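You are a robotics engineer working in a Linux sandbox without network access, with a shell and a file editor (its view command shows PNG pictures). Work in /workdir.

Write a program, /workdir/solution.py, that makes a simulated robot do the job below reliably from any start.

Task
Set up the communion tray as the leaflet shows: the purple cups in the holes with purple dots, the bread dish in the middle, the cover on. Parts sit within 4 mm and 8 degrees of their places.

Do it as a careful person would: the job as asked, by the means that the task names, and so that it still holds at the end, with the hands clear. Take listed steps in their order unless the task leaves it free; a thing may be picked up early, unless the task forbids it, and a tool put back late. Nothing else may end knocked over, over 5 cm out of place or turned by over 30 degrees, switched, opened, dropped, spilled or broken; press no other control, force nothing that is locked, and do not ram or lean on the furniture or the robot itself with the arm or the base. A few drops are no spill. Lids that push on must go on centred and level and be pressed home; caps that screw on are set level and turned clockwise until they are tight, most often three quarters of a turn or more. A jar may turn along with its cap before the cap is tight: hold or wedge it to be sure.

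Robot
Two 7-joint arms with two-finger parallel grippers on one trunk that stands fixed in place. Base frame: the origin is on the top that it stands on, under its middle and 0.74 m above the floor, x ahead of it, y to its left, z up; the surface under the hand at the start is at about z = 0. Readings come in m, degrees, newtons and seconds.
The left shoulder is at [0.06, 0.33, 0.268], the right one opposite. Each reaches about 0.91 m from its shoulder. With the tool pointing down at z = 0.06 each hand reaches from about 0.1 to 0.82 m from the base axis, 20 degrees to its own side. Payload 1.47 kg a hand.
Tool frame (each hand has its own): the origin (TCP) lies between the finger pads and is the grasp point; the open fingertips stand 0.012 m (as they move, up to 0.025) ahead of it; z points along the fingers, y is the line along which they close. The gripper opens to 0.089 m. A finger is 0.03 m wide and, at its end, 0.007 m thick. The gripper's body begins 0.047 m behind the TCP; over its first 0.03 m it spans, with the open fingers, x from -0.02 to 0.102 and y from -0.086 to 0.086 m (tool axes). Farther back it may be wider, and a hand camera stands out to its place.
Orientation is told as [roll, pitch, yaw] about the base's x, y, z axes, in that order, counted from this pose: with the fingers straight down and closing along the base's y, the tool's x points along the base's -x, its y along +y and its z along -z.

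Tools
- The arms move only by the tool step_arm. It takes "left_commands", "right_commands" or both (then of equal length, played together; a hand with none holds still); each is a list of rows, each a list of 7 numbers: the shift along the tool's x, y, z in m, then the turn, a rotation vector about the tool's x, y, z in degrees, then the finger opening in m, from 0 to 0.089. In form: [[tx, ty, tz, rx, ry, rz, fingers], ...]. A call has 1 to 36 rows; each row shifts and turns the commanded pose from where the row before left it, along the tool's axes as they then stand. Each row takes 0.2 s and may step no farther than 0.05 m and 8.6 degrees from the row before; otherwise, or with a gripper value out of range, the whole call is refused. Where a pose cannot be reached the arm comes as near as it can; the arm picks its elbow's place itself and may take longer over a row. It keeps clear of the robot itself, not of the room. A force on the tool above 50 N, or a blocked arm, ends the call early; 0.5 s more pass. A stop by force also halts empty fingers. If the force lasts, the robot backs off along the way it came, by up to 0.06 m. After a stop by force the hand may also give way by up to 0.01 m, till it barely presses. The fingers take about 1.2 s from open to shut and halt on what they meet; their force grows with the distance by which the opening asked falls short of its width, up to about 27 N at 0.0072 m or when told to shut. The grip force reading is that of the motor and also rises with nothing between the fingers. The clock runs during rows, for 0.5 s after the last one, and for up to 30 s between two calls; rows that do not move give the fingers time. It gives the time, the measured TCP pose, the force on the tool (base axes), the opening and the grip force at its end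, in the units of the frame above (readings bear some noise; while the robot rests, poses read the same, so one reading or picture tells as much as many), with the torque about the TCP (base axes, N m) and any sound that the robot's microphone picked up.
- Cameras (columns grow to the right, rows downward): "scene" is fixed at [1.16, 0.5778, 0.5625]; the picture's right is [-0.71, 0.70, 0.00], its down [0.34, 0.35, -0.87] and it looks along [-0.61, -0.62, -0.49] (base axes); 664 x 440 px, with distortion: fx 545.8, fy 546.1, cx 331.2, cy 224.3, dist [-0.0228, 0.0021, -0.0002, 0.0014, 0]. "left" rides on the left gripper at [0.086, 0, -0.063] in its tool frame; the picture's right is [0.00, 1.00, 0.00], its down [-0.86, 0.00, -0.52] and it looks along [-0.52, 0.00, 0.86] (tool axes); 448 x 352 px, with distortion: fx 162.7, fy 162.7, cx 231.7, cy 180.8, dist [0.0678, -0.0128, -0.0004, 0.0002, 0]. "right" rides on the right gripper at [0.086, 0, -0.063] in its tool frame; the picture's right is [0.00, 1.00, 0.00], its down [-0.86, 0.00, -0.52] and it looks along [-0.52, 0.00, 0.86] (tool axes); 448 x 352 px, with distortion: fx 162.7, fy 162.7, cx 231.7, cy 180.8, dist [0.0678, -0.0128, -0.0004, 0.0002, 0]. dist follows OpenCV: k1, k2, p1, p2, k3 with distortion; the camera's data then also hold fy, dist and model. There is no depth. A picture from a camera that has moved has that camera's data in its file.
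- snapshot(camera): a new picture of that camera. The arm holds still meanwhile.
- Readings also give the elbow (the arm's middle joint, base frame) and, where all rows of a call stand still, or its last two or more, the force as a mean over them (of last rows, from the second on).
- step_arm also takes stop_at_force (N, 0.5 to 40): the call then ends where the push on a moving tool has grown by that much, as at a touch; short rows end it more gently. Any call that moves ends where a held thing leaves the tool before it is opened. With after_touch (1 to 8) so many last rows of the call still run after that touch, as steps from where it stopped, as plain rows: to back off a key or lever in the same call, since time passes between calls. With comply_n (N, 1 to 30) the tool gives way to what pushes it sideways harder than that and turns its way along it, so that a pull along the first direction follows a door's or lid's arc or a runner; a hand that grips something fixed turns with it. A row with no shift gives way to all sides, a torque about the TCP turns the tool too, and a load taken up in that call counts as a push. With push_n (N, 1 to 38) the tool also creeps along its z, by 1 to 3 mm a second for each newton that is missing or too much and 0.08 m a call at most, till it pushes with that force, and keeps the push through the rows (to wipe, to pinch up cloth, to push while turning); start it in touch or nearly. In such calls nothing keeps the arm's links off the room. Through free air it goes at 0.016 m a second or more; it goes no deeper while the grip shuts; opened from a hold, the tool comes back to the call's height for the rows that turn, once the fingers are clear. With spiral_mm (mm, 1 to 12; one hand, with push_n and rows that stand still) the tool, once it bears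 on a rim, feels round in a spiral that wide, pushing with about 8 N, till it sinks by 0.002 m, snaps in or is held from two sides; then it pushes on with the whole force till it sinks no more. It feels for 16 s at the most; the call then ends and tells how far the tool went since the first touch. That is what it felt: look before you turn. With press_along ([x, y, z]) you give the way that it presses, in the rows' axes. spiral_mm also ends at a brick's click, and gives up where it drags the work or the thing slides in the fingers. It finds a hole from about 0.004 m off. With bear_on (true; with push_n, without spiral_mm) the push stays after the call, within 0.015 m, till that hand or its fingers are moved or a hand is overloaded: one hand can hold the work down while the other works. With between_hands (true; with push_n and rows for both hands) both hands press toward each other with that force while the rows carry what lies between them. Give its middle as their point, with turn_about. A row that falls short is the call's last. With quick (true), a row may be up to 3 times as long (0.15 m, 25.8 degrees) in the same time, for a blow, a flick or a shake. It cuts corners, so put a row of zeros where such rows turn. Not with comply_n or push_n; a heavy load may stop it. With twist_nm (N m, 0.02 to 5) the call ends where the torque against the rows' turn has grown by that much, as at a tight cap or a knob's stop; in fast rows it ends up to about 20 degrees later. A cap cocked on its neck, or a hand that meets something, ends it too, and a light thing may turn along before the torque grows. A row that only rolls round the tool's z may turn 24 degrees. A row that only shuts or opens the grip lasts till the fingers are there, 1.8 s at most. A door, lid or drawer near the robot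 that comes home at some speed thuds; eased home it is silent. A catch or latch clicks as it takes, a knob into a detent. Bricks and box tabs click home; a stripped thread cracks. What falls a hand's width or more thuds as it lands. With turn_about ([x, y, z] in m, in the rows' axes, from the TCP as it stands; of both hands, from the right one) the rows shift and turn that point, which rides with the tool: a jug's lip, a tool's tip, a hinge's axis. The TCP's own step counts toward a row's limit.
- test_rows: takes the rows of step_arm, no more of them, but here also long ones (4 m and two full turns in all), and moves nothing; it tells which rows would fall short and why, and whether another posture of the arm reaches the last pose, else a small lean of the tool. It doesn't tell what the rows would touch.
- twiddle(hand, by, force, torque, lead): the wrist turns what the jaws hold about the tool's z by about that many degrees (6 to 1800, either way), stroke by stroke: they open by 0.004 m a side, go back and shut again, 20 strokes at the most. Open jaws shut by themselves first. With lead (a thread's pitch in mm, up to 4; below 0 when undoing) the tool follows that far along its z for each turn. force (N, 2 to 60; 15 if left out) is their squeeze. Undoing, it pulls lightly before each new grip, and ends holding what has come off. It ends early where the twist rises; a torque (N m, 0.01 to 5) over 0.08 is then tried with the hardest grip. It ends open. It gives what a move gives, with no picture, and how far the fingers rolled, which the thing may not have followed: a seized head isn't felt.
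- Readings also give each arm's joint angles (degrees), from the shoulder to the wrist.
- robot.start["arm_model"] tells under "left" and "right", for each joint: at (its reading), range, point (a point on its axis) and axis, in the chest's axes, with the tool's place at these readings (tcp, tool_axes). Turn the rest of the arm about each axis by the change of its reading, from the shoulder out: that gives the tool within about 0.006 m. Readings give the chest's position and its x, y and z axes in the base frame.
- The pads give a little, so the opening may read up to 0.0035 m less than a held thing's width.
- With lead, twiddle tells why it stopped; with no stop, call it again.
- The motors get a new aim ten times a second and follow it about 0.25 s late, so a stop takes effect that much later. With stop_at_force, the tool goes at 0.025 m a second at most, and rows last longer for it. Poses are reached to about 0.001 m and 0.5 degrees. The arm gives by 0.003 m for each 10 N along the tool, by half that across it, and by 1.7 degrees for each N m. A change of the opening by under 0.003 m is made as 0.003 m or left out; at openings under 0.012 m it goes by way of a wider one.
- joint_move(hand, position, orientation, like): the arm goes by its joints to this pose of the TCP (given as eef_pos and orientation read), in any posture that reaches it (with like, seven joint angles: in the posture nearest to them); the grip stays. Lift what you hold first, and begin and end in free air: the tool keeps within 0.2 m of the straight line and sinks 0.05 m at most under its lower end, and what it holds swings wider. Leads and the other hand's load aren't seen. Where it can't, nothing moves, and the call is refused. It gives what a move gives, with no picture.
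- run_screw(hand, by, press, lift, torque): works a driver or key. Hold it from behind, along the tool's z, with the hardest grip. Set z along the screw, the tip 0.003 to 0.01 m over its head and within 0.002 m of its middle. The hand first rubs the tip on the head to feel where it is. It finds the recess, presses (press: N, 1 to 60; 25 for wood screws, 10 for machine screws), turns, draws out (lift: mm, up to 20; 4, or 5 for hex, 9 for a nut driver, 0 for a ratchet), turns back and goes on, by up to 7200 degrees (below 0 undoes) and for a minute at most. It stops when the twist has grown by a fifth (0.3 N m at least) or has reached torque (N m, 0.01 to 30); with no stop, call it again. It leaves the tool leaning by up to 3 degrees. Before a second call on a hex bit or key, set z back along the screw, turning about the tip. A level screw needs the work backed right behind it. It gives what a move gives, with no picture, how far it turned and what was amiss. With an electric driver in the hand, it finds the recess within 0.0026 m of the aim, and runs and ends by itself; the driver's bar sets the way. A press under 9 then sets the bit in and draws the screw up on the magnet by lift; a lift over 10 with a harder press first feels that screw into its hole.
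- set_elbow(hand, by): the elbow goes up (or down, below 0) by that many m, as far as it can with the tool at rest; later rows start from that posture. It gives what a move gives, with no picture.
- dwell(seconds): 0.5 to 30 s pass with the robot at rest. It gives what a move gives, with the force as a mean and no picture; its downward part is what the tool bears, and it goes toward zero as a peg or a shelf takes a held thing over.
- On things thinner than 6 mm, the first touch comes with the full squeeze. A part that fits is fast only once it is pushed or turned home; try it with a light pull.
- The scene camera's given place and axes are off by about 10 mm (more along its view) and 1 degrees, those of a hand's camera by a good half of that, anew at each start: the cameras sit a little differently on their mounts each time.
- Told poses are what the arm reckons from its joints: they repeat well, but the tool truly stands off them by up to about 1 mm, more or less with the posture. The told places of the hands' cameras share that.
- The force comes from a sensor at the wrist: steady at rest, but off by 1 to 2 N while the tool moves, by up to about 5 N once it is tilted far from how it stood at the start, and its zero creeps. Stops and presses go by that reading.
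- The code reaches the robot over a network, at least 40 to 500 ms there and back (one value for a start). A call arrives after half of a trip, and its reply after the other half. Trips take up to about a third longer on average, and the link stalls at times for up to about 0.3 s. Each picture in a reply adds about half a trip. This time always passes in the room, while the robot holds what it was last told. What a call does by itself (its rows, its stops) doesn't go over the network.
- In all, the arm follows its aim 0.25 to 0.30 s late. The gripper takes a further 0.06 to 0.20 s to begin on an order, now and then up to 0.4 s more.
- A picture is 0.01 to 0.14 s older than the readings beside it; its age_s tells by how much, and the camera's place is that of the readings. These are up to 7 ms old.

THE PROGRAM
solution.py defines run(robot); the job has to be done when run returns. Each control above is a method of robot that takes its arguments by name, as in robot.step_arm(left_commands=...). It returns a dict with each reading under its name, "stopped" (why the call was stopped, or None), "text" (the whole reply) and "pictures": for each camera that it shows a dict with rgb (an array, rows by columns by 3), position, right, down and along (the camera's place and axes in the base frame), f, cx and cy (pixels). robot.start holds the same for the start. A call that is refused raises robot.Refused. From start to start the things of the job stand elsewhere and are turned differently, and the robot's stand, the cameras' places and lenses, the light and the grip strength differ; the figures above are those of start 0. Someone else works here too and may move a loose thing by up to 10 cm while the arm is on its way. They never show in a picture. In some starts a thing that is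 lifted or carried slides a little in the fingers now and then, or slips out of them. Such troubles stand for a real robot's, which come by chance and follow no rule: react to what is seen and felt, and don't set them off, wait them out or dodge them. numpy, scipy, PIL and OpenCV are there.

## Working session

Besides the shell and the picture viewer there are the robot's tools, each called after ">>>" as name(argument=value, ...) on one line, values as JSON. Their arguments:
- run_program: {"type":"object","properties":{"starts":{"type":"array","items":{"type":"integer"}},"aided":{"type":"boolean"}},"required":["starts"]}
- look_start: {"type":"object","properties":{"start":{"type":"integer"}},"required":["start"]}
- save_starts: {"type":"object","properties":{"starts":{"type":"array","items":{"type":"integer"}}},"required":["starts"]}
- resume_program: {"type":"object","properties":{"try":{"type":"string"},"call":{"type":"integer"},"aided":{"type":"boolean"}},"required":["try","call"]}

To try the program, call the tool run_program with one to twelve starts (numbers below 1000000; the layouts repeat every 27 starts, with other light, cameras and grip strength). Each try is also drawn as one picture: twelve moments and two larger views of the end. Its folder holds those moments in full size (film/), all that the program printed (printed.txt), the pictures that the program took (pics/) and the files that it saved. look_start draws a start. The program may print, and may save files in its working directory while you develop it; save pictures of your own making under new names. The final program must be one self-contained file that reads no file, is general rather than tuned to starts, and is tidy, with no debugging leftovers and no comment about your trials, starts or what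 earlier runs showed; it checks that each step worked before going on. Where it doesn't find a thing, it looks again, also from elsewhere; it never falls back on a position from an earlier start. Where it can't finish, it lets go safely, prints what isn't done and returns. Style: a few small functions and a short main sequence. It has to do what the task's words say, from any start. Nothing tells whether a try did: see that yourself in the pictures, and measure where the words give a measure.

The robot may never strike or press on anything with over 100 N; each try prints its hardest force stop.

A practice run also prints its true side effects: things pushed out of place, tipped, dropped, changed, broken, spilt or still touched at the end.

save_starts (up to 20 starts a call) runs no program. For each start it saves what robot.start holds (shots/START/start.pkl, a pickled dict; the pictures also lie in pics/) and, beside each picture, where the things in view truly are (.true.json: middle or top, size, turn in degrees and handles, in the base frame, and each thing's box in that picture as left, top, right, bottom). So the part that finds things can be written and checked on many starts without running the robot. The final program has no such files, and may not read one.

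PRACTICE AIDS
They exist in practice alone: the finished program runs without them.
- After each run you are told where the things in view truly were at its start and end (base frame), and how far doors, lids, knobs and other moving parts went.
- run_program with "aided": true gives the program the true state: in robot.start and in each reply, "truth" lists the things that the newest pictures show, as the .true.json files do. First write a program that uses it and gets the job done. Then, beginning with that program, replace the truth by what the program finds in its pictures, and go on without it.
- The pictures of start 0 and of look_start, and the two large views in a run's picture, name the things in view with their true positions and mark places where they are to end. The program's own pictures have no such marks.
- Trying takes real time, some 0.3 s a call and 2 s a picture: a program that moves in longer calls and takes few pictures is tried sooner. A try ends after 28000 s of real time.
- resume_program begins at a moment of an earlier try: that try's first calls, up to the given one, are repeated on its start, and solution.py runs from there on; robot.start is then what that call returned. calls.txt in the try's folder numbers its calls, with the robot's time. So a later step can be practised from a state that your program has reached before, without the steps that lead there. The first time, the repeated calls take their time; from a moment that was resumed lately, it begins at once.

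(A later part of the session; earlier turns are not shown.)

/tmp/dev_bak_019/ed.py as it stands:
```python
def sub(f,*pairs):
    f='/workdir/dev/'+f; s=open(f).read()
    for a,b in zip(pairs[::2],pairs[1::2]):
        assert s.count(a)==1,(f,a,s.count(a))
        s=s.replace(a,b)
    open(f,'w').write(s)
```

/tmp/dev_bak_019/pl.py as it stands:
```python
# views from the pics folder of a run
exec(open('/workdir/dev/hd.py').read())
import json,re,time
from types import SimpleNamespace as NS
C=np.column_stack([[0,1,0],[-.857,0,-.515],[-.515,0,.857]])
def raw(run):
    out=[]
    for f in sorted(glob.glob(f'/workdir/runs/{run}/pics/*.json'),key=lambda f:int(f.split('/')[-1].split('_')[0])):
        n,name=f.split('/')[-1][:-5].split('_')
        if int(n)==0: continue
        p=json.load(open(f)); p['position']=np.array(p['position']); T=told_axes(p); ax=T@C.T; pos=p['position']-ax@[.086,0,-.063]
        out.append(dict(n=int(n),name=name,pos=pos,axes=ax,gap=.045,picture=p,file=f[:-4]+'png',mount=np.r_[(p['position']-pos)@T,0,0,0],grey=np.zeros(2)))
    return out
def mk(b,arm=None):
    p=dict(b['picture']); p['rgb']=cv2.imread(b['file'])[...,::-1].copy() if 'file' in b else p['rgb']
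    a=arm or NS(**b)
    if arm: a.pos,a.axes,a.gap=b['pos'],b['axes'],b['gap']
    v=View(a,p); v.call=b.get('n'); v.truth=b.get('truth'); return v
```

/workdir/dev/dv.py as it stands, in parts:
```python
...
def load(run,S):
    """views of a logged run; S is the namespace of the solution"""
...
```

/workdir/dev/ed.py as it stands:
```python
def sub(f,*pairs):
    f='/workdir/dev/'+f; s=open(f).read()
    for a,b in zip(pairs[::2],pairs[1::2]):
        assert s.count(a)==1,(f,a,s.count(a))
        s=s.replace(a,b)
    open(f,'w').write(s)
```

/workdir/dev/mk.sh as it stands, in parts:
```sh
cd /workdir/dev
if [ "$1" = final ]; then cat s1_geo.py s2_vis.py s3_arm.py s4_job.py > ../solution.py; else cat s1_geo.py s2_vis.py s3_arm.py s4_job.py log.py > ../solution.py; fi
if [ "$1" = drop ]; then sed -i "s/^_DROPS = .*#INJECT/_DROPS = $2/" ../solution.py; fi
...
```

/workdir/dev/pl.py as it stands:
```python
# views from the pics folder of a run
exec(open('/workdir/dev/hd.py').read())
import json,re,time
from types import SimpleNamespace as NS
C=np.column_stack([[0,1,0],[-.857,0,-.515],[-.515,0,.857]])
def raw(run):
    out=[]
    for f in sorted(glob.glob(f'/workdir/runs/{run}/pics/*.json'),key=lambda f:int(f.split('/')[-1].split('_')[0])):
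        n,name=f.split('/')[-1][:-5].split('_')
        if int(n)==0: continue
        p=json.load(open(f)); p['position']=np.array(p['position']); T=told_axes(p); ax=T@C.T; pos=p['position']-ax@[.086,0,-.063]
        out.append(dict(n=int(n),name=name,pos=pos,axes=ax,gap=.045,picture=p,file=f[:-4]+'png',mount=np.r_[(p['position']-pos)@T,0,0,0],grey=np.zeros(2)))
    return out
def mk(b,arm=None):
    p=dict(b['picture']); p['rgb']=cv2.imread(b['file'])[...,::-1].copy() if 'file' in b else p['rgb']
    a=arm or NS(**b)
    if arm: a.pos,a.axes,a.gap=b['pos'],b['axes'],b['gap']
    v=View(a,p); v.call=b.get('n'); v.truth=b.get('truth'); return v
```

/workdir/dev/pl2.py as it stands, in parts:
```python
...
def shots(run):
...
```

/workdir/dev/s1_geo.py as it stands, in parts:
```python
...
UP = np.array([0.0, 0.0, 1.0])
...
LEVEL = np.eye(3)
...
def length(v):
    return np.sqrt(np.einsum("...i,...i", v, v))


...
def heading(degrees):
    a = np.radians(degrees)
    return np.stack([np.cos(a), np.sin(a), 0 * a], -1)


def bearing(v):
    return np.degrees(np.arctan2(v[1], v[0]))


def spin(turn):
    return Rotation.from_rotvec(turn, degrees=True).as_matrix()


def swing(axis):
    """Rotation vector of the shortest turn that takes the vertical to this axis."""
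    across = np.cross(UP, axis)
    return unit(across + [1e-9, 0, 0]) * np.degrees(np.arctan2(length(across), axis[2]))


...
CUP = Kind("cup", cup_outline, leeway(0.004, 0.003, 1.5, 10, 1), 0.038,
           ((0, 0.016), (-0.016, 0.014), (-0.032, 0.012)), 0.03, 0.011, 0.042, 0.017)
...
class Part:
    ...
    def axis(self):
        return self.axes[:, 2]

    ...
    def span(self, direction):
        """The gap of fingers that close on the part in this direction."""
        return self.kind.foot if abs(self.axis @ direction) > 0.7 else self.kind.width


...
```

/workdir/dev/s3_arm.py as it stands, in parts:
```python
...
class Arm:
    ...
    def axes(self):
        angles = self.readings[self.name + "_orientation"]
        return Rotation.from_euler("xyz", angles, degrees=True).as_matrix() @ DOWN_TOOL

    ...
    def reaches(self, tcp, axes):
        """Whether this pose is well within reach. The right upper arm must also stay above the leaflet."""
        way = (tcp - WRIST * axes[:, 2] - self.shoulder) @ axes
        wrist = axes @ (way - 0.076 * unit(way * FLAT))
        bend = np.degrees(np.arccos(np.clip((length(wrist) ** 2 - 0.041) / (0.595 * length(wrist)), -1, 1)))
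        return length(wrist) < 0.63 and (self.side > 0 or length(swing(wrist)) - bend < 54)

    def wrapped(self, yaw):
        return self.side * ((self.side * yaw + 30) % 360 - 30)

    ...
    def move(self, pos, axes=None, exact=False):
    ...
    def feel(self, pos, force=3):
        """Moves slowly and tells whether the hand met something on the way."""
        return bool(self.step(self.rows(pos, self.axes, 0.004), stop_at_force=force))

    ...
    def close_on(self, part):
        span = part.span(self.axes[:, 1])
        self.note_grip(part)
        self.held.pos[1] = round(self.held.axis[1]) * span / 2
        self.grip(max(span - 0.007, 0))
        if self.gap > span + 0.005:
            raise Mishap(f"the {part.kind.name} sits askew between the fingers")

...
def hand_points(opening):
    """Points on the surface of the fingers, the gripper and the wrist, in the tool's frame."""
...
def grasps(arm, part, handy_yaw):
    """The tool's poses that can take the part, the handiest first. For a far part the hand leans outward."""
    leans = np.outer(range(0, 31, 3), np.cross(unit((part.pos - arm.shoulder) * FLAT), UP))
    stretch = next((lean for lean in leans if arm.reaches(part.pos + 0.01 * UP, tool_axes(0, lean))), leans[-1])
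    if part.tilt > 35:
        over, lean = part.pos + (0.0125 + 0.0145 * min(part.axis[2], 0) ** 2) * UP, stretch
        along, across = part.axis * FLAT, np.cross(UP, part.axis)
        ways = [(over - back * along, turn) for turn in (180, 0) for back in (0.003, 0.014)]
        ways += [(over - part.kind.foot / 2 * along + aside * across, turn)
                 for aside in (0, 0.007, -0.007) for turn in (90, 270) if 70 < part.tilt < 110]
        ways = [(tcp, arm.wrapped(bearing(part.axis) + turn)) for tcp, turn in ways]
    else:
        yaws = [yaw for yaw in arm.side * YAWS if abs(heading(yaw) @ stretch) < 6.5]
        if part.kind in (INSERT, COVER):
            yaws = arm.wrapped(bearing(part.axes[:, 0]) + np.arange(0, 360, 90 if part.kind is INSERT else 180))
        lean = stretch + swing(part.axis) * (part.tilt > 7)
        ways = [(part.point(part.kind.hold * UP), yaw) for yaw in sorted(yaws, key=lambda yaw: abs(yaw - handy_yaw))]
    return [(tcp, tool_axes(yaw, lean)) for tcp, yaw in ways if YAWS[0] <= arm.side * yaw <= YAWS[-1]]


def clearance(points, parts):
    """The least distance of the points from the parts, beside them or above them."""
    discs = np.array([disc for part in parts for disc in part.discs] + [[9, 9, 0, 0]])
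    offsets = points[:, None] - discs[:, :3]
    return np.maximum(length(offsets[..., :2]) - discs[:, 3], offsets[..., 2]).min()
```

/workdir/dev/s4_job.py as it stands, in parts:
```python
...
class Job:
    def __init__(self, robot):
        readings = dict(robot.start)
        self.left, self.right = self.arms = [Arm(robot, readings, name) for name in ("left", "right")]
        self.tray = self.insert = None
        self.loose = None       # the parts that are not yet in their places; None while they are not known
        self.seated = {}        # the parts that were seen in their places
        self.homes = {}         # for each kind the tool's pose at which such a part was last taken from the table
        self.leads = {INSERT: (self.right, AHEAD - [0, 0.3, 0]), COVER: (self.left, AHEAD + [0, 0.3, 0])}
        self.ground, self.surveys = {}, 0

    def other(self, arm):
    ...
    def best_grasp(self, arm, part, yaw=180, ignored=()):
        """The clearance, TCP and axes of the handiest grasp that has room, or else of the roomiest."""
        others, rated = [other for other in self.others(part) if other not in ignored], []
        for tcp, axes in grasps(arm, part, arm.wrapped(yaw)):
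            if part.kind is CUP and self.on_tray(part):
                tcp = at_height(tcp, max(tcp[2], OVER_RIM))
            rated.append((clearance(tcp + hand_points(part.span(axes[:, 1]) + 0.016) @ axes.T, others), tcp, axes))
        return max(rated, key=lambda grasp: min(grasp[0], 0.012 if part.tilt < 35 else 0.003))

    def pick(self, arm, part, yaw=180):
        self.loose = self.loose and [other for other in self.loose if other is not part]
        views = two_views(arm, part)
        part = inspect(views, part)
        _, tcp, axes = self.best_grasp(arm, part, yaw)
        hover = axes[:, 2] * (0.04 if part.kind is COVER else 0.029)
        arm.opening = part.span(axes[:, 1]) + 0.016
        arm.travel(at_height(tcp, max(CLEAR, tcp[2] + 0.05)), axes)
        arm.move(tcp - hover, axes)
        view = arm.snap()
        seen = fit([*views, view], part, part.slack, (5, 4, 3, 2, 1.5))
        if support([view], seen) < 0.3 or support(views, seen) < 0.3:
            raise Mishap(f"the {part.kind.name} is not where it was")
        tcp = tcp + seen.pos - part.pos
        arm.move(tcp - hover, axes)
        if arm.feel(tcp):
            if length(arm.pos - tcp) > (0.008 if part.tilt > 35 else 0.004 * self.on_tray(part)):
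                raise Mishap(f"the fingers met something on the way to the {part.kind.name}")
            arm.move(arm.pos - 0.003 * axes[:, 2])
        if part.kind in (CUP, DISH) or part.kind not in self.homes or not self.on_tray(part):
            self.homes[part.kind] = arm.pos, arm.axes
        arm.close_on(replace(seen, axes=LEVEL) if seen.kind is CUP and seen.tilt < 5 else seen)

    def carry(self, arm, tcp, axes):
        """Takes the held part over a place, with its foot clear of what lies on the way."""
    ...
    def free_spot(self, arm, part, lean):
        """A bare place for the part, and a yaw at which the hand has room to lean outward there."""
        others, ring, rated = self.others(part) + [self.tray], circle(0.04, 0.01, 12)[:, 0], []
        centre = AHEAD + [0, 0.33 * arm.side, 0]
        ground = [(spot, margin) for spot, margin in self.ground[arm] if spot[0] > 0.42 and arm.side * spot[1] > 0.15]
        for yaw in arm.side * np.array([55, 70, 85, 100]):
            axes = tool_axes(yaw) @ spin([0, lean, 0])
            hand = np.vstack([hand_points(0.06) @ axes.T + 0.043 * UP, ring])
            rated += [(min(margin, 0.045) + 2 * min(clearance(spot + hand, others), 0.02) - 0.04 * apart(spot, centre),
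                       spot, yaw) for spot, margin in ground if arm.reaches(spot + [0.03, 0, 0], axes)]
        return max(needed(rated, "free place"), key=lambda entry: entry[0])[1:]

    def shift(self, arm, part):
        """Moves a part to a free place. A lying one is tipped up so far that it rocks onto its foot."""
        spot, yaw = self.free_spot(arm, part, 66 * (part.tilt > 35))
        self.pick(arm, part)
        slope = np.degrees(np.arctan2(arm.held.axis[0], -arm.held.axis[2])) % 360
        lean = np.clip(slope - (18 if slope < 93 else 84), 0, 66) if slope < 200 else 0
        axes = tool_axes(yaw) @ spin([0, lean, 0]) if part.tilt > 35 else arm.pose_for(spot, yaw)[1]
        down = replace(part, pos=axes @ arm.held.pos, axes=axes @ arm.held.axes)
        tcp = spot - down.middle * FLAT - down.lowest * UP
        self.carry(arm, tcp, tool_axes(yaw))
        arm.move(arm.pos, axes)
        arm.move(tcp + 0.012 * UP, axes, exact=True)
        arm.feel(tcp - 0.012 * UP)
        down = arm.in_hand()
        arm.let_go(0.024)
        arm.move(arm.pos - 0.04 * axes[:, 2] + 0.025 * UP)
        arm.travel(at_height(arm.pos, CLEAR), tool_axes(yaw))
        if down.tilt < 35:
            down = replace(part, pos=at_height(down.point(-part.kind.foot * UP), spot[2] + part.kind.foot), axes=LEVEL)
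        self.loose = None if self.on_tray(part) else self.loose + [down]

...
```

```bash
cd /workdir; for s in 0 1 4 6 10; do echo "== $s"; grep -E "^ *[0-9.]+ #[0-9]+ (shift|MISHAP)|free_spot" runs/021_start$s/log.txt | cut -c1-150; done
```

```text
== 0
 219.8 #215 MISHAP dropped
 349.5 #338 shift [ left <purple cup [0.6233 0.072  0.0116] t82 b114 d[ 1.3  1.  -1.4] t84 y39.0>]
 349.5 #338   shift.free_spot [left] -> [[0.5005 0.4231 0.    ] ]
 378.9 #361 shift [ left <purple cup [0.5007 0.4237 0.0108] t80 b55 FALSE>]
 378.9 #361   shift.free_spot [left] -> [[0.5005 0.4231 0.    ] ]
 532.4 #505 MISHAP dropped
 626.5 #592 shift [ right <white cup [ 0.4813 -0.0842  0.0305] t53 b172 d[ 1.3  0.8 -0.5] t50 y148.0>]
 626.5 #592   shift.free_spot [right] -> [[ 0.5005 -0.3325  0.006 ] ]
 765.4 #717 MISHAP dropped
 852.7 #802 MISHAP dropped
 946.6 #889 shift [ right <white cup [ 0.4796 -0.0664  0.0335] t86 b161 d[0.6 0.6 0.5] t85 y-121.0>]
 946.6 #889   shift.free_spot [right] -> [[ 0.4405 -0.2275  0.006 ] ]
1055.1 #990 MISHAP the cup is not where it was
1177.7 #1112 shift [ right <white cup [ 0.4406 -0.2275  0.0196] t89 b-101 d[-0.4 -0.5  0.6] t84 y-25.0>]
1177.7 #1112   shift.free_spot [right] -> [[ 0.427 -0.385  0.006] ]
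1202.9 #1134 shift [ right <white cup [ 0.4988 -0.3424  0.019 ] t87 b-100 d[-0.2 -1.4  0. ] t84 y-175.0>]
1202.9 #1134   shift.free_spot [right] -> [[ 0.532  -0.2695  0.006 ] ]
1227.3 #1156 shift [ right <white cup [ 0.532  -0.2692  0.0211] t93 b-100 FALSE>]
1227.3 #1156   shift.free_spot [right] -> [[ 0.532  -0.2695  0.006 ] ]
1250.6 #1178 shift [ right <white cup [ 0.532  -0.2694  0.0211] t93 b-100 d[ 1.  -0.4  2.1] t84 y-175.0>]
1250.6 #1178   shift.free_spot [right] -> [[ 0.532  -0.2695  0.006 ] ]
1274.0 #1200 shift [ right <white cup [ 0.532  -0.2697  0.0214] t93 b-100 d[-0.  -0.7  2.4] t84 y-176.0>]
1274.0 #1200   shift.free_spot [right] -> [[ 0.532  -0.2695  0.006 ] ]
1329.2 #1248 shift [ right <white cup [ 0.4275 -0.3845  0.0204] t90 b-85 d[0.5 1.5 1.4] t84 y-8.0>]
1329.2 #1248   shift.free_spot [right] -> [[ 0.5215 -0.28    0.006 ] ]
1386.5 #1297 shift [ left <white cup [0.7312 0.2227 0.0152] t85 b-5 d[ 0.2 -0.3  3.2] t85 y84.0>]
1386.5 #1297   shift.free_spot [left] -> [[0.5005 0.4293 0.    ] ]
1468.0 #1363 MISHAP dropped
1585.3 #1472 MISHAP dropped
1648.9 #1533 MISHAP a part has left its place
1719.2 #1603 shift [ left <white cup [0.4605 0.0064 0.0234] t9 b-1 d[ 0.5 -2.6 -1.6] t15 y-45.0>]
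1719.2 #1603   shift.free_spot [left] -> [[0.5005 0.4285 0.    ] ]
1891.2 #1760 MISHAP dropped
== 1
 214.1 #190 MISHAP dropped
 314.6 #275 MISHAP dropped
 411.4 #355 MISHAP the cup is not where it was
 520.0 #450 shift [ right <purple cup [ 0.5278 -0.4632  0.0115] t82 b-95 d[-1.2 -0.2 -1.5] t84 y-9.0>]
 520.0 #450   shift.free_spot [right] -> [[ 0.5005 -0.3252  0.006 ] ]
 585.7 #499 shift [ left <purple cup [0.5697 0.127  0.0163] t83 b76 d[ 0.7 -0.  -1.7] t82 y-11.0>]
 585.7 #499   shift.free_spot [left] -> [[0.5635 0.4413 0.    ] ]
 649.3 #547 shift [ left <purple cup [0.6074 0.1012 0.0124] t85 b-17 d[-0.6 -0.8 -0.6] t84 y-111.0>]
 649.3 #547   shift.free_spot [left] -> [[0.5635 0.4413 0.    ] ]
 678.2 #570 shift [ left <purple cup [0.5636 0.4417 0.0151] t82 b-5 FALSE>]
 678.2 #570   shift.free_spot [left] -> [[0.5635 0.4413 0.    ] ]
 758.4 #634 MISHAP dropped
 882.5 #746 MISHAP dropped
1041.2 #877 MISHAP dropped
1204.6 #1024 shift [ right <white cup [ 0.5246 -0.1467  0.0153] t89 b-90 d[-0.4 -1.7  0.3] t72 y144.0>]
1204.6 #1024   shift.free_spot [right] -> [[ 0.5005 -0.3293  0.006 ] ]
1267.3 #1073 shift [ left <white cup [0.6438 0.0502 0.0122] t84 b-10 d[ 0.8  0.2 -0.8] t84 y-85.0>]
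1267.3 #1073   shift.free_spot [left] -> [[0.595  0.3328 0.006 ] ]
1329.3 #1121 shift [ left <white cup [0.5763 0.0985 0.0122] t85 b16 d[ 1.3  0.5 -0.8] t84 y121.0>]
1329.3 #1121   shift.free_spot [left] -> [[0.595  0.3328 0.006 ] ]
== 4
 220.5 #214 MISHAP dropped
 327.2 #304 shift [ right <purple cup [0.4709 0.0017 0.0331] t85 b-121 d[-0.1  0.7 -0.9] t84 y-17.0>]
 327.2 #304   shift.free_spot [right] -> [[ 0.5005 -0.3369  0.006 ] ]
 490.1 #447 shift [ right <purple cup [ 0.5004 -0.3367  0.0181] t84 b-10 d[ 0.4 -0.7 -0.9] t84 y95.0>]
 490.1 #447   shift.free_spot [right] -> [[ 0.5005 -0.2695  0.006 ] ]
 644.7 #589 MISHAP dropped
 741.3 #676 shift [ right <purple cup [ 0.4434 -0.0264  0.023 ] t0 b0 d[-0.6 -1.4 -1. ] t2 y-119.0>]
 741.3 #676   shift.free_spot [right] -> [[ 0.505  -0.3291  0.006 ] ]
 868.6 #786 shift [ right <white cup [ 0.4469 -0.0589  0.0324] t71 b161 d[-1.1  1.1  1.4] t61 y54.0>]
 868.6 #786   shift.free_spot [right] -> [[ 0.427 -0.343  0.006] ]
 991.8 #892 MISHAP dropped
1093.2 #979 shift [ right <purple cup [ 0.4567 -0.0973  0.0465] t2 b-0 d[ 1.7  1.7 -0.5] t8 y-79.0>]
1093.2 #979   shift.free_spot [right] -> [[ 0.511  -0.3339  0.006 ] ]
1244.9 #1114 MISHAP dropped
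1387.1 #1252 MISHAP dropped
1463.7 #1322 shift [ left <white cup [0.6456 0.0581 0.0118] t85 b-2 d[ 0.6  1.1 -1.2] t84 y-91.0>]
1463.7 #1322   shift.free_spot [left] -> [[0.6055 0.3349 0.006 ] ]
1527.0 #1371 shift [ right <white cup [ 0.4261 -0.3497  0.0192] t86 b-99 d[ 0.1 -0.7  0.2] t84 y169.0>]
1527.0 #1371   shift.free_spot [right] -> [[ 0.5005 -0.3341  0.006 ] ]
1553.8 #1393 shift [ right <white cup [ 0.5009 -0.3338  0.0204] t90 b-98 FALSE>]
1553.8 #1393   shift.free_spot [right] -> [[ 0.5005 -0.3341  0.006 ] ]
1636.2 #1457 MISHAP dropped
1740.7 #1547 shift [ right <gold bread dish [ 0.5273 -0.0668  0.0519] t44 b106 d[-0.7  0.2 -0.1] t44 y130.0>]
1740.7 #1547   shift.free_spot [right] -> [[ 0.5005 -0.3325  0.006 ] ]
1896.6 #1689 MISHAP a part has left its place
2019.2 #1799 MISHAP dropped
2101.1 #1870 MISHAP dropped
== 6
 211.4 #187 MISHAP dropped
 349.4 #300 MISHAP dropped
 461.2 #396 shift [ right <purple cup [ 0.5416 -0.1428  0.0138] t83 b22 d[0.6 0.2 0.8] t82 y147.0>]
 461.2 #396   shift.free_spot [right] -> [[ 0.5005 -0.3325  0.006 ] ]
 490.0 #418 shift [ right <purple cup [ 0.5002 -0.3324  0.0206] t81 b168 FALSE>]
 490.0 #418   shift.free_spot [right] -> [[ 0.5005 -0.3325  0.006 ] ]
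 518.5 #440 shift [ right <purple cup [ 0.5009 -0.3324  0.0155] t80 b-99 d[ 0.9  2.6 -3.5] t84 y-86.0>]
 518.5 #440   shift.free_spot [right] -> [[ 0.5005 -0.3325  0.006 ] ]
 590.0 #489 shift [ left <purple cup [0.5982 0.0193 0.0138] t84 b137 d[-0.8  1.3  0.8] t84 y-131.0>]
 590.0 #489   shift.free_spot [left] -> [[0.49   0.4182 0.    ] ]
 622.5 #512 shift [ left <purple cup [0.4889 0.418  0.0119] t80 b55 FALSE>]
 622.5 #512   shift.free_spot [left] -> [[0.49   0.4182 0.    ] ]
 711.7 #576 MISHAP dropped
 820.8 #663 MISHAP dropped
 932.8 #751 shift [ right <purple cup [0.4619 0.0301 0.023 ] t0 b0 d[0.9 1.1 0. ] t0 y-10.0>]
 932.8 #751   shift.free_spot [right] -> [[ 0.5005 -0.3325  0.006 ] ]
1073.8 #861 shift [ right <white cup [0.4953 0.0152 0.0315] t63 b-97 d[-0.7  1.2  0.5] t62 y39.0>]
1073.8 #861   shift.free_spot [right] -> [[ 0.4206 -0.3325  0.006 ] ]
1241.6 #993 MISHAP dropped
1348.9 #1080 shift [ right <white cup [ 0.4218 -0.0921  0.0334] t74 b153 d[-0.2  0.9  0.4] t71 y91.0>]
1348.9 #1080   shift.free_spot [right] -> [[ 0.49   -0.3745  0.006 ] ]
1676.1 #1356 shift [ right <white cup [ 0.4882 -0.3731  0.0191] t87 b-99 d[-0.8 -1.1  0.1] t84 y-173.0>]
1676.1 #1356   shift.free_spot [right] -> [[ 0.4973 -0.3071  0.006 ] ]
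1767.7 #1421 MISHAP dropped
1919.2 #1547 MISHAP dropped
2071.5 #1672 MISHAP dropped
== 10
 241.9 #217 MISHAP dropped
 345.4 #306 shift [ right <purple cup [ 0.5241 -0.0825  0.0314] t82 b140 d[ 0.1  0.5 -1.6] t82 y53.0>]
 345.4 #306   shift.free_spot [right] -> [[ 0.49   -0.3317  0.006 ] ]
 474.2 #413 MISHAP dropped
 548.0 #481 shift [ left <purple cup [0.7246 0.3449 0.0111] t84 b20 d[-0.4  0.9 -1.9] t84 y-67.0>]
 548.0 #481   shift.free_spot [left] -> [[0.4954 0.4231 0.    ] ]
 617.7 #530 shift [ right <purple cup [ 0.5765 -0.1643  0.0156] t92 b112 d[-0.5 -0.3 -0.4] t94 y-148.0>]
 617.7 #530   shift.free_spot [right] -> [[ 0.427  -0.3858  0.006 ] ]
 648.3 #553 shift [ right <purple cup [ 0.489  -0.3316  0.0174] t83 b171 d[-1.   0.4 -1.6] t84 y84.0>]
 648.3 #553   shift.free_spot [right] -> [[ 0.5215 -0.2703  0.006 ] ]
 674.8 #575 shift [ right <purple cup [ 0.5219 -0.2705  0.0172] t79 b-102 FALSE>]
 674.8 #575   shift.free_spot [right] -> [[ 0.5215 -0.2703  0.006 ] ]
 700.9 #597 shift [ right <purple cup [ 0.5214 -0.27    0.0173] t80 b-99 d[-0.6 -0.  -1.7] t84 y171.0>]
 700.9 #597   shift.free_spot [right] -> [[ 0.5215 -0.2703  0.006 ] ]
 761.6 #646 shift [ right <purple cup [ 0.427  -0.3864  0.0177] t84 b94 d[ 0.   0.6 -1.3] t84 y171.0>]
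 761.6 #646   shift.free_spot [right] -> [[ 0.5005 -0.2598  0.006 ] ]
 866.9 #736 MISHAP dropped
1075.5 #936 shift [ right <white cup [ 0.5279 -0.2166  0.0184] t85 b73 d[-1.1  0.4 -0.6] t82 y157.0>]
1075.5 #936   shift.free_spot [right] -> [[ 0.5005 -0.3325  0.006 ] ]
1124.8 #974 MISHAP dropped
1204.0 #1042 shift [ left <white cup [0.7246 0.1342 0.012 ] t85 b-5 d[-0.4  0.2 -1. ] t84 y83.0>]
1204.0 #1042   shift.free_spot [left] -> [[0.5008 0.4239 0.    ] ]
1263.5 #1080 MISHAP dropped
1339.5 #1150 shift [ left <white cup [0.4423 0.0756 0.0128] t77 b-167 d[-0.7 -0.4 -0.2] t84 y-73.0>]
1339.5 #1150   shift.free_spot [left] -> [[0.5005 0.4194 0.    ] ]
1370.9 #1173 shift [ left <white cup [0.4996 0.4194 0.0118] t79 b54 FALSE>]
1370.9 #1173   shift.free_spot [left] -> [[0.5005 0.4194 0.    ] ]
1437.2 #1222 shift [ right <white cup [ 0.4599 -0.1208  0.0139] t83 b-120 d[-1.1  0.2  0.9] t84 y153.0>]
1437.2 #1222   shift.free_spot [right] -> [[ 0.5005 -0.329   0.006 ] ]
1465.3 #1244 shift [ right <white cup [ 0.5006 -0.3285  0.0206] t90 b-100 FALSE>]
1465.3 #1244   shift.free_spot [right] -> [[ 0.5005 -0.329   0.006 ] ]
1548.4 #1309 MISHAP dropped
1650.9 #1396 shift [ right <gold bread dish [ 0.5549 -0.0792  0.0573] t1 b-0 d[-0.1  0.8 -0.7] t0 y-69.0>]
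1650.9 #1396   shift.free_spot [right] -> [[ 0.5005 -0.3325  0.006 ] ]
```

```bash
cd /workdir; awk '$1>1177 && $1<1300' runs/021_start0/log.txt | grep -E "shift \[|pick.fit|best_grasp|feel" | cut -c1-170; echo; awk '$1>1527 && $1<1590' runs/021_start4/log.txt | grep -E "shift \[|pick.fit|best_grasp|feel" | cut -c1-170;  echo; awk '$1>1437 && $1<1500' runs/021_start10/log.txt | grep -E "shift \[|pick.fit|best_grasp|feel" | cut -c1-170; echo;  awk '$1>648 && $1<730' runs/021_start10/log.txt | grep -E "shift \[|pick.fit|best_grasp|feel" | cut -c1-170; grep -h "pick.fit" runs/02*/log.txt | grep -E " t(7|8|9)[0-9] b" | sed -E 's/.* t([0-9]+) b.* t([0-9]+) y.*/\1 \2/' | sort -n | uniq -c
```

```text
1177.7 #1112 shift [ right <white cup [ 0.4406 -0.2275  0.0196] t89 b-101 d[-0.4 -0.5  0.6] t84 y-25.0>]
1181.1 #1118   pick.best_grasp [right] -> [0.045 [ 0.4376 -0.2428  0.0336] M]
1185.6 #1122   pick.fit [[v1114 v1117 v1121]] -> <white cup [ 0.4409 -0.2272  0.0204] t90 b-102 d[-0.1 -0.2  1.4] t84 y-25.0>
1188.7 #1124   feel False [-0.5 -1.1 -0.5] z 0.0325
1198.7 #1130   feel True [ 0.5  0.5 10.5] z 0.0325
1202.9 #1134 shift [ right <white cup [ 0.4988 -0.3424  0.019 ] t87 b-100 d[-0.2 -1.4  0. ] t84 y-175.0>]
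1207.4 #1140   pick.best_grasp [right] -> [0.020 [ 0.4964 -0.3567  0.0321] M]
1212.0 #1144   pick.fit [[v1136 v1139 v1143]] -> <white cup [ 0.4995 -0.3411  0.021 ] t93 b-100 d[ 0.5 -0.1  2. ] t84 y-175.0>
1215.1 #1146   feel False [-0.3 -0.4 -0. ] z 0.0327
1222.9 #1152   feel True [-0.   0.3 10.2] z 0.0327
1227.3 #1156 shift [ right <white cup [ 0.532  -0.2692  0.0211] t93 b-100 FALSE>]
1231.5 #1162   pick.best_grasp [right] -> [0.054 [ 0.5285 -0.2845  0.0329] M]
1235.8 #1166   pick.fit [[v1158 v1161 v1165]] -> <white cup [ 0.5316 -0.2687  0.0213] t93 b-101 d[0.6 0.3 2.3] t84 y-175.0>
1238.9 #1168   feel False [-1.  -0.4  0.1] z 0.0329
1246.3 #1174   feel True [-0.   0.1 10.2] z 0.0327
1250.6 #1178 shift [ right <white cup [ 0.532  -0.2694  0.0211] t93 b-100 d[ 1.  -0.4  2.1] t84 y-175.0>]
1254.7 #1184   pick.best_grasp [right] -> [0.053 [ 0.5292 -0.2844  0.0331] M]
1259.0 #1188   pick.fit [[v1180 v1183 v1187]] -> <white cup [ 0.5325 -0.2688  0.0214] t92 b-102 d[0.5 0.2 2.4] t84 y-176.0>
1262.1 #1190   feel False [ 0.  -0.  -1.2] z 0.032
1269.5 #1196   feel True [ 0.  -0.2 10.6] z 0.0319
1274.0 #1200 shift [ right <white cup [ 0.532  -0.2697  0.0214] t93 b-100 d[-0.  -0.7  2.4] t84 y-176.0>]
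1278.1 #1206   pick.best_grasp [right] -> [0.044 [ 0.5288 -0.2858  0.0336] M]
1283.0 #1210   pick.fit [[v1202 v1205 v1209]] -> <white cup [ 0.531  -0.2709  0.0194] t86 b-99 d[ 0.  -0.9  0.4] t84 y-174.0>
1286.2 #1212   feel False [0.1 0.5 0.6] z 0.0337
1299.6 #1218   feel True [-0.3  0.3 12. ] z 0.048

1531.0 #1377   pick.best_grasp [right] -> [0.077 [ 0.4242 -0.3631  0.0322] M]
1535.5 #1381   pick.fit [[v1373 v1376 v1380]] -> <white cup [ 0.4271 -0.3486  0.0208] t90 b-99 d[1.1 0.4 1.8] t84 y169.0>
1538.8 #1383   feel False [ 0.1 -0.3  0.6] z 0.0339
1549.3 #1389   feel True [ 0.4  0.3 10.4] z 0.0335
1553.8 #1393 shift [ right <white cup [ 0.5009 -0.3338  0.0204] t90 b-98 FALSE>]
1558.8 #1399   pick.best_grasp [right] -> [0.039 [ 0.4986 -0.3505  0.033 ] M]
1564.0 #1403   pick.fit [[v1395 v1398 v1402]] -> <white cup [ 0.5002 -0.3346  0.0186] t86 b-97 d[ 0.2 -0.6 -0.4] t84 y171.0>
1568.2 #1405   feel False [-1.  -0.3 -0.6] z 0.0318
1582.1 #1411   feel True [ 0.6 -0.3 11.8] z 0.0481

1437.2 #1222 shift [ right <white cup [ 0.4599 -0.1208  0.0139] t83 b-120 d[-1.1  0.2  0.9] t84 y153.0>]
1442.3 #1228   pick.best_grasp [right] -> [0.026 [ 0.4526 -0.1339  0.0262] M]
1447.6 #1232   pick.fit [[v1224 v1227 v1231]] -> <white cup [ 0.4605 -0.1202  0.0146] t90 b-120 d[-0.5  0.8  1.6] t84 y153.0>
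1451.1 #1234   feel False [-0.  -0.1 -0. ] z 0.0272
1460.5 #1240   feel True [ 0.2  0.5 10.6] z 0.0331
1465.3 #1244 shift [ right <white cup [ 0.5006 -0.3285  0.0206] t90 b-100 FALSE>]
1470.0 #1250   pick.best_grasp [right] -> [0.041 [ 0.4979 -0.3439  0.0322] M]
1475.6 #1254   pick.fit [[v1246 v1249 v1253]] -> <white cup [ 0.5002 -0.3295  0.0189] t86 b-100 d[-0.8 -0.5 -0.1] t84 y173.0>
1479.1 #1256   feel False [-0.4 -0.2 -0.1] z 0.0326
1493.1 #1262   feel True [-0.6  0.4 11.8] z 0.0482

 648.3 #553 shift [ right <purple cup [ 0.489  -0.3316  0.0174] t83 b171 d[-1.   0.4 -1.6] t84 y84.0>]
 653.0 #559   pick.best_grasp [right] -> [0.012 [ 0.4738 -0.329   0.0331] M]
 656.1 #563   pick.fit [[v555 v558 v562]] -> <purple cup [ 0.4886 -0.3317  0.017 ] t78 b170 d[-1.4  0.3 -2. ] t84 y84.0>
 659.6 #565   feel False [-0.   0.5  0.2] z 0.0335
 670.0 #571   feel True [ 0.2 -0.2  7.5] z 0.0336
 674.8 #575 shift [ right <purple cup [ 0.5219 -0.2705  0.0172] t79 b-102 FALSE>]
 679.6 #581   pick.best_grasp [right] -> [0.009 [ 0.5182 -0.2853  0.0317] M]
 684.4 #585   pick.fit [[v577 v580 v584]] -> <purple cup [ 0.5216 -0.2697  0.0178] t81 b-102 d[-0.4  0.3 -1.2] t84 y171.0>
 687.9 #587   feel False [ 0.7  0.4 -0.3] z 0.0331
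 696.1 #593   feel True [-0.   0.2  8.3] z 0.0327
 700.9 #597 shift [ right <purple cup [ 0.5214 -0.27    0.0173] t80 b-99 d[-0.6 -0.  -1.7] t84 y171.0>]
 705.5 #603   pick.best_grasp [right] -> [0.010 [ 0.5183 -0.2856  0.0319] M]
 710.9 #607   pick.fit [[v599 v602 v606]] -> <purple cup [ 0.5207 -0.2699  0.018 ] t84 b-98 d[-0.3  0.1 -1. ] t84 y174.0>
 714.4 #609   feel False [ 0.3 -0.4  1. ] z 0.0336
 728.5 #615   feel True [-0.4  0.6 11.6] z 0.0486
      1 70 70
      1 74 71
      1 74 72
      1 78 78
      1 78 84
      1 79 84
      2 80 84
      2 81 82
      3 81 84
      3 82 82
      1 82 84
      2 83 82
      5 83 84
      1 84 81
      2 84 82
     14 84 84
      4 85 81
     22 85 84
      1 85 85
     12 86 84
      1 86 85
      1 87 82
      2 87 84
      1 87 85
      2 88 85
      3 90 84
      1 92 84
      2 93 84
      1 94 94
      1 96 93
```

```bash
cd /workdir/dev; cp -r /workdir/dev /tmp/dev_bak_021 2>/dev/null; python3 - <<'E'
from ed import sub
sub('s3_arm.py',
'''        return length(wrist) < 0.63 and (self.side > 0 or length(swing(wrist)) - bend < 54)
''','''        lowest = 56 + 0.4 * max(bearing(wrist), 0) if self.side < 0 else 180
        return length(wrist) < 0.63 and length(swing(wrist)) - bend < lowest
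''',
'''        over, lean = part.pos + (0.0125 + 0.0145 * min(part.axis[2], 0) ** 2) * UP, stretch
''','''        over, lean = part.pos + (0.0125 + 0.0145 * min(part.axis[2], 0) ** 2) * spin(stretch) @ UP, stretch
''',
'''        ways = [(tcp, arm.wrapped(bearing(part.axis) + turn)) for tcp, turn in ways]
''','''        ways = [(tcp, arm.wrapped(bearing(part.axis) + turn)) for tcp, turn in ways]
        ways.sort(key=lambda way: max(abs(heading(way[1]) @ stretch), 14))
''')
sub('s4_job.py',
'''        self.ground, self.surveys = {}, 0
''','''        self.fumbles = []       # the tool's poses at which a grasp has failed
        self.ground, self.surveys = {}, 0
''',
'''        """The clearance, TCP and axes of the handiest grasp that has room, or else of the roomiest."""''',
'''        """The room, TCP and axes of the handiest grasp that has room and has not failed, or else of the next best."""''',
'''            rated.append((clearance(tcp + hand_points(part.span(axes[:, 1]) + 0.016) @ axes.T, others), tcp, axes))
        return max(rated, key=lambda grasp: min(grasp[0], 0.012 if part.tilt < 35 else 0.003))
''','''            room = clearance(tcp + hand_points(part.span(axes[:, 1]) + 0.016) @ axes.T, others)
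            failed = sum(length(tcp - pos) < 0.008 and axes[:, 0] @ way[:, 0] > 0.85 for pos, way in self.fumbles)
            rated.append((min(room, 0.012 if part.tilt < 35 else 0.003) - 0.004 * failed, tcp, axes))
        return max(rated, key=lambda grasp: grasp[0])
''',
'''        arm.move(tcp - hover, axes)
        if arm.feel(tcp):
''','''        arm.move(tcp - hover, axes)
        self.fumbles.append((tcp, axes))
        if arm.feel(tcp):
''',
'''        arm.close_on(replace(seen, axes=LEVEL) if seen.kind is CUP and seen.tilt < 5 else seen)
''','''        arm.close_on(replace(seen, axes=LEVEL) if seen.kind is CUP and seen.tilt < 5 else seen)
        self.fumbles.pop()
''',
'np.array([55, 70, 85, 100])','np.array([55, 68, 80, 92])',
'(18 if slope < 93 else 84)','(18 if slope < 100 else 84)')
E
grep -n "rooms" s4_job.py
```

```text
339:        rooms = {part: self.best_grasp(self.nearer(part.pos), part)[0] for part in parts}
340:        part = max(parts, key=lambda part: (rooms[part] > 0.001, part.tilt < 35, round(min(rooms[part], 0.01), 3),
345:        if rooms[part] < 0.001 and self.best_grasp(arm, part, ignored=near)[0] > rooms[part] + 0.001:
```

```bash
cd /workdir; grep -E "holes|INJECTED|MISHAP" runs/021_start4/log.txt | cut -c1-190 | tail -32; python3 - <<'E'
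exec(open('/workdir/dev/pl2.py').read())
B=shots('021_start4')
for n,b in B.items():
    T=[o for o in b['truth'] or [] if 'n cup' in o['name'] and o['centre'][2]>.021 and np.hypot(o['centre'][0]-.5,o['centre'][1]+.04)<.15]
    if n>1500 and n%7==0: print(n,[(o['centre'],o['tilt']) for o in T if o['tilt']>2])
E
```

```text
 842.2 #766   holes 6 ['0.76p', '0.15w', '0.18w', '0.82p', '0.07w', '0.04w', '0.04w', '0.09w', '0.78w', '0.78p', '0.80w', '0.69w', '0.20w'] < insert [ 0.5135 -0.0266  0.0195] t0 b-0 d[-0.5  
 968.6 #875   holes 6 ['0.75p', '0.15w', '0.17w', '0.83p', '0.07w', '0.02w', '0.01w', '0.14w', '0.79w', '0.80p', '0.83w', '0.64w', '0.21w'] < insert [ 0.5137 -0.0268  0.0195] t0 b-0 d[-0.3  
 991.8 #892 INJECTED cup 0.059
 991.8 #892 MISHAP dropped
1067.0 #960   holes 6 ['0.76p', '0.14w', '0.17w', '0.82p', '0.08w', '0.04w', '-0.03w', '0.12w', '0.72w', '0.79p', '0.82w', '0.67w', '0.21w'] < insert [ 0.5135 -0.0268  0.0195] t0 b-0 d[-0.5 
1191.8 #1070   holes 6 ['0.77p', '0.14w', '0.18w', '0.82p', '0.10w', '0.03w', '0.02w', '0.08w', '0.81w', '0.80p', '0.82w', '0.66w', '0.22w'] < insert [ 0.5134 -0.027   0.0195] t0 b-0 d[-0.6 
1222.4 #1097   holes 7 ['0.85p'] 
1244.9 #1114 INJECTED cup 0.046
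1244.9 #1114 MISHAP dropped
1319.1 #1184   holes 7 ['0.76p', '0.13w', '0.17w', '0.81p', '0.11w', '0.03w', '0.83p', '0.06w', '0.80w', '0.79p', '0.79w', '0.68w', '0.16w'] < insert [ 0.5134 -0.0268  0.0195] t0 b-0 d[-0.6 
1344.4 #1210   holes 8 ['0.75w'] 
1368.0 #1236   holes 9 ['0.60w'] 
1387.1 #1252 INJECTED cup 0.071
1387.1 #1252 MISHAP dropped
1463.7 #1322   holes 10 ['0.77p', '0.13w', '0.69w', '0.81p', '0.68w', '0.40w', '0.84p', '0.11w', '0.80w', '0.78p', '0.81w', '0.68w', '0.15w'] < insert [ 0.5136 -0.0269  0.0195] t0 b-0 d[-0.4
1523.7 #1370   holes 11 ['0.77w'] 
1613.9 #1441   holes 12 ['0.71w'] 
1636.2 #1457 INJECTED bread dish 0.058
1636.2 #1457 MISHAP dropped
1713.7 #1527   holes 9 ['0.75p', '0.65w', '0.71w', '0.79p', '0.67w', '0.37w', '0.83p', '0.71w', '0.69w', '0.17g', '0.28w', '0.74w', '0.02w'] < insert [ 0.5137 -0.0264  0.0195] t0 b-0 d[-0.3 
1838.6 #1638   holes 12 ['0.73p', '0.67w', '0.70w', '0.81p', '0.63w', '0.39w', '0.84p', '0.70w', '0.78w', '0.75p', '0.79w', '0.70w', '0.15w'] < insert [ 0.5137 -0.0267  0.0195] t0 b-0 d[-0.3
1869.8 #1664   holes 13 ['0.83g'] 
1896.6 #1689   holes 12 ['0.75p', '0.68w', '0.67w', '0.81p', '0.64w', '0.38w', '0.85p', '0.74w', '0.80w', '0.75p', '0.79w', '0.68w', '0.94g'] < insert [ 0.5135 -0.0266  0.0195] t0 b-0 d[-0.5
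1896.6 #1689 MISHAP a part has left its place
1973.2 #1758   holes 13 ['0.75p', '0.64w', '0.65w', '0.81p', '0.65w', '0.39w', '0.81p', '0.75w', '0.78w', '0.74p', '0.78w', '0.69w', '0.94g'] < insert [ 0.5136 -0.0266  0.0195] t0 b-0 d[-0.4
1998.3 #1783   holes 13 ['0.74p', '0.64w', '0.70w', '0.81p', '0.64w', '0.40w', '0.84p', '0.71w', '0.81w', '0.76p', '0.78w', '0.62w', '0.94g'] < insert [ 0.5137 -0.0267  0.0195] t0 b-0 d[-0.3
2019.2 #1799 INJECTED cover 0.18
2019.2 #1799 MISHAP dropped
2079.0 #1854   holes 13 ['0.75p', '0.65w', '0.68w', '0.80p', '0.68w', '0.40w', '0.84p', '0.76w', '0.80w', '0.72p', '0.80w', '0.69w', '0.94g'] < insert [ 0.5137 -0.0268  0.0195] t0 b-0 d[-0.3
2101.1 #1870 INJECTED cover 0.19
2101.1 #1870 MISHAP dropped
2124.6 #1896   holes 13 ['0.74p', '0.68w', '0.67w', '0.74p', '0.71w', '0.38w', '0.81p', '0.74w', '0.80w', '0.74p', '0.80w', '0.70w', '0.94g'] < insert [ 0.5136 -0.0267  0.0195] t0 b-0 d[-0.4
1505 [([0.453, 0.016, 0.032], 93)]
1526 [([0.453, 0.016, 0.032], 93)]
1575 [([0.453, 0.016, 0.032], 92)]
1596 [([0.453, 0.016, 0.032], 92)]
1603 [([0.453, 0.016, 0.032], 92)]
1624 [([0.453, 0.016, 0.032], 92)]
1673 [([0.453, 0.016, 0.032], 92)]
1708 [([0.453, 0.016, 0.032], 92)]
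1736 [([0.453, 0.016, 0.032], 92)]
1757 [([0.453, 0.016, 0.032], 92)]
1778 [([0.453, 0.016, 0.032], 92)]
1785 [([0.453, 0.016, 0.032], 92)]
1792 [([0.453, 0.016, 0.032], 92)]
1813 [([0.453, 0.016, 0.032], 92), ([0.48, 0.032, 0.024], 5)]
1820 [([0.453, 0.016, 0.032], 92), ([0.48, 0.032, 0.024], 5)]
1841 [([0.453, 0.016, 0.032], 93)]
1876 [([0.453, 0.016, 0.032], 93)]
```

```bash
cd /workdir; python3 - <<'E'
import glob,re,collections
for multi in (1,0):
    H=collections.defaultdict(list)
    for f in sorted(glob.glob('runs/0*/log.txt')):
        if int(f[5:8])<15: continue
        for l in open(f):
            m=re.search(r"holes \d+ \[([^\]]*)\]",l)
            if not m: continue
            S=re.findall(r"'(-?[0-9.]+)(\w)'",m[1])
            if (len(S)>1)!=multi: continue
            for i,(s,c) in enumerate(S): H[c,round(float(s)*20)/20].append((f[5:-8],l.split()[0],i))
    print('multi',multi)
    for k in sorted(H): print(k,len(H[k]),sorted(set(x[0]+':'+str(x[2]) for x in H[k]))[:8] if .28<k[1]<.58 else '')
E
```

```text
multi 1
('g', 0.05) 2 
('g', 0.1) 1 
('g', 0.15) 1 
('g', 0.85) 3 
('g', 0.9) 8 
('g', 0.95) 28 
('p', -0.1) 1 
('p', -0.05) 4 
('p', 0.0) 17 
('p', 0.05) 17 
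('p', 0.1) 35 
('p', 0.15) 30 
('p', 0.2) 19 
('p', 0.35) 4 ['019_start15:2', '019_start2:4', '020_start9:6', '020_start9:9']
('p', 0.4) 1 ['020_start9:6']
('p', 0.45) 2 ['020_start9:6']
('p', 0.6) 2 
('p', 0.65) 21 
('p', 0.7) 59 
('p', 0.75) 166 
('p', 0.8) 274 
('p', 0.85) 72 
('w', -0.05) 21 
('w', 0.0) 85 
('w', 0.05) 213 
('w', 0.1) 367 
('w', 0.15) 495 
('w', 0.2) 345 
('w', 0.25) 50 
('w', 0.3) 6 ['018_start6:9', '019_start14:10', '019_start4:11', '020_start9:5', '021_start4:10', '021_start6:8']
('w', 0.35) 3 ['020_start9:5', '021_start4:5']
('w', 0.4) 9 ['020_start9:5', '021_start0:1', '021_start4:5']
('w', 0.45) 3 ['018_start10:11', '018_start11:1', '020_start9:10']
('w', 0.5) 4 ['018_start8:11', '021_start0:1', '021_start10:11', '021_start7:11']
('w', 0.55) 11 ['018_start16:1', '018_start16:11', '018_start1:1', '018_start8:1', '021_start0:1', '021_start10:1', '021_start10:11', '021_start7:11']
('w', 0.6) 20 
('w', 0.65) 80 
('w', 0.7) 119 
('w', 0.75) 137 
('w', 0.8) 126 
('w', 0.85) 3 
multi 0
('g', 0.75) 2 
('g', 0.8) 2 
('g', 0.85) 8 
('p', 0.4) 1 ['018_start11:0']
('p', 0.65) 1 
('p', 0.7) 5 
('p', 0.75) 29 
('p', 0.8) 41 
('p', 0.85) 29 
('w', 0.5) 1 ['021_start10:0']
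('w', 0.55) 2 ['018_start10:0', '018_start16:0']
('w', 0.6) 6 
('w', 0.65) 12 
('w', 0.7) 35 
('w', 0.75) 62 
('w', 0.8) 12 
```

```bash
cd /workdir; grep -E "holes|INJECTED|MISHAP" runs/021_start0/log.txt | cut -c1-140 | tail -18; cat > dev/fin.py <<'E'
# true final state of the cups and the dish from an aided log (all views of the last check of the tray merged)
import pickle,sys,glob,numpy as np
for d in sorted(glob.glob(f'/workdir/runs/{sys.argv[1]}_*')):
    L=pickle.load(open(d+'/log.pkl','rb')); S=[c[2]['truth'] for c in L if c[0]=='snapshot' and c[2].get('truth')]
    idx=[i for i,t in enumerate(S) if any('insert' in o['name'] for o in t) and any('n tray' in o['name'] for o in t) and sum('n cup' in o['name'] for o in t)>=8]
    t=S[idx[-1]]; ins=[o for o in t if 'insert' in o['name']][0]; c=np.array(ins['centre']); tray=[o for o in t if 'n tray' in o['name']][0]
    H=[c[:2]+.07*np.array([np.cos(a),np.sin(a)]) for a in np.radians(ins['yaw']+30*np.arange(12))]
    cups=[];dish=[]
    for i in idx[::-1][:5]:
        for o in S[i]:
            if 'n cup' in o['name'] and all(np.linalg.norm(np.subtract(o['centre'],p['centre']))>.01 for p in cups): cups.append(o)
            if 'dish' in o['name'] and not dish: dish.append(o)
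    cov=[o for s in S for o in s if 'cover' in o['name']][-1]
    print(d[-12:],len(cups),'cups off %.1f'%max(1000*min(np.linalg.norm(h-o['centre'][:2]) for h in H) for o in cups),'tilt',max(o['tilt'] for o in cups),'z',max(o['centre'][2] for o in cups),
      '| dish',[('%.1f'%(1000*np.linalg.norm(c[:2]-o['centre'][:2])),o['tilt'],o['centre'][2]) for o in dish],'| insert',ins['yaw'],'%.1f'%(1000*np.linalg.norm(c[:2]-tray['centre'][:2])),'| cover',cov['yaw'],cov['tilt'],'%.1f'%(1000*np.linalg.norm(np.subtract(cov['centre'],tray['centre'])[:2])))
E
python3 dev/fin.py 021; python3 dev/fin.py 020
```

```text
1329.2 #1248   holes 10 ['0.73w'] 
1383.6 #1296   holes 11 ['0.66w'] 
1442.1 #1345   holes 12 ['0.77w'] 
1468.0 #1363 INJECTED bread dish 0.029
1468.0 #1363 MISHAP dropped
1538.7 #1432   holes 13 ['0.73p', '0.68w', '0.71w', '0.69p', '0.74w', '0.68w', '0.70p', '0.68w', '0.71w', '0.65p', '0.67w', '0.67w', '0.92g'
1564.5 #1456   holes 13 ['0.74p', '0.67w', '0.76w', '0.72p', '0.74w', '0.64w', '0.70p', '0.67w', '0.72w', '0.66p', '0.68w', '0.68w', '0.92g'
1585.3 #1472 INJECTED cover 0.162
1585.3 #1472 MISHAP dropped
1648.9 #1533   holes 11 ['0.73p', '0.64w', '0.65w', '0.64p', '0.65w', '0.73w', '0.73p', '0.68w', '0.71w', '0.67p', '0.76w', '0.69w', '0.91g'
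1648.9 #1533 MISHAP a part has left its place
1719.2 #1603   holes 11 ['0.74p', '0.65w', '0.70w', '0.65p', '0.59w', '0.71w', '0.73p', '0.70w', '0.69w', '0.66p', '0.68w', '0.67w', '0.92g'
1824.0 #1694   holes 12 ['0.69p', '0.55w', '0.67w', '0.63p', '0.74w', '0.11w', '0.76p', '0.59w', '0.73w', '0.70p', '0.76w', '0.64w', '0.92g'
1850.5 #1720   holes 13 ['0.74w'] 
1870.7 #1744   holes 13 ['0.73p', '0.50w', '0.69w', '0.69p', '0.73w', '0.61w', '0.69p', '0.62w', '0.75w', '0.72p', '0.74w', '0.66w', '0.91g'
1891.2 #1760 INJECTED cover 0.047
1891.2 #1760 MISHAP dropped
1959.2 #1827   holes 13 ['0.76p', '0.41w', '0.66w', '0.61p', '0.75w', '0.63w', '0.71p', '0.65w', '0.77w', '0.72p', '0.75w', '0.64w', '0.92g'
s/021_start0 12 cups off 1.8 tilt 0 z 0.023 | dish [('1.0', 0, 0.037)] | insert -91.0 0.0 | cover 90.0 0 1.0
s/021_start1 12 cups off 2.2 tilt 0 z 0.023 | dish [('1.0', 0, 0.037)] | insert 90.0 1.0 | cover -90.0 0 1.0
/021_start10 12 cups off 2.6 tilt 0 z 0.023 | dish [('0.0', 0, 0.037)] | insert 90.0 0.0 | cover -90.0 0 1.4
s/021_start4 12 cups off 8.0 tilt 93 z 0.032 | dish [('0.0', 0, 0.037)] | insert 0.0 1.0 | cover -90.0 0 0.0
s/021_start6 12 cups off 2.4 tilt 0 z 0.023 | dish [('0.0', 0, 0.037)] | insert -89.0 1.4 | cover 91.0 0 1.4
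s/021_start7 12 cups off 126.6 tilt 84 z 0.023 | dish [('377.6', 0, 0.022)] | insert 180.0 1.4 | cover 88.0 0 358.3
s/020_start0 12 cups off 287.0 tilt 85 z 0.033 | dish [('440.6', 12, 0.02)] | insert -91.0 1.4 | cover 90.0 0 269.3
/020_start13 12 cups off 3.1 tilt 26 z 0.025 | dish [('2.0', 1, 0.037)] | insert 90.0 1.0 | cover -46.0 11 134.1
s/020_start2 12 cups off 1.5 tilt 23 z 0.025 | dish [('1.0', 0, 0.037)] | insert 91.0 1.4 | cover 85.0 15 50.1
s/020_start4 12 cups off 365.1 tilt 0 z 0.025 | dish [('425.2', 12, 0.02)] | insert 0.0 0.0 | cover 87.0 0 286.1
s/020_start7 12 cups off 384.6 tilt 82 z 0.031 | dish [('378.5', 0, 0.022)] | insert 180.0 1.0 | cover 88.0 0 358.3
s/020_start9 12 cups off 2.0 tilt 0 z 0.023 | dish [('1.0', 0, 0.037)] | insert 178.0 1.4 | cover 90.0 0 1.4
```

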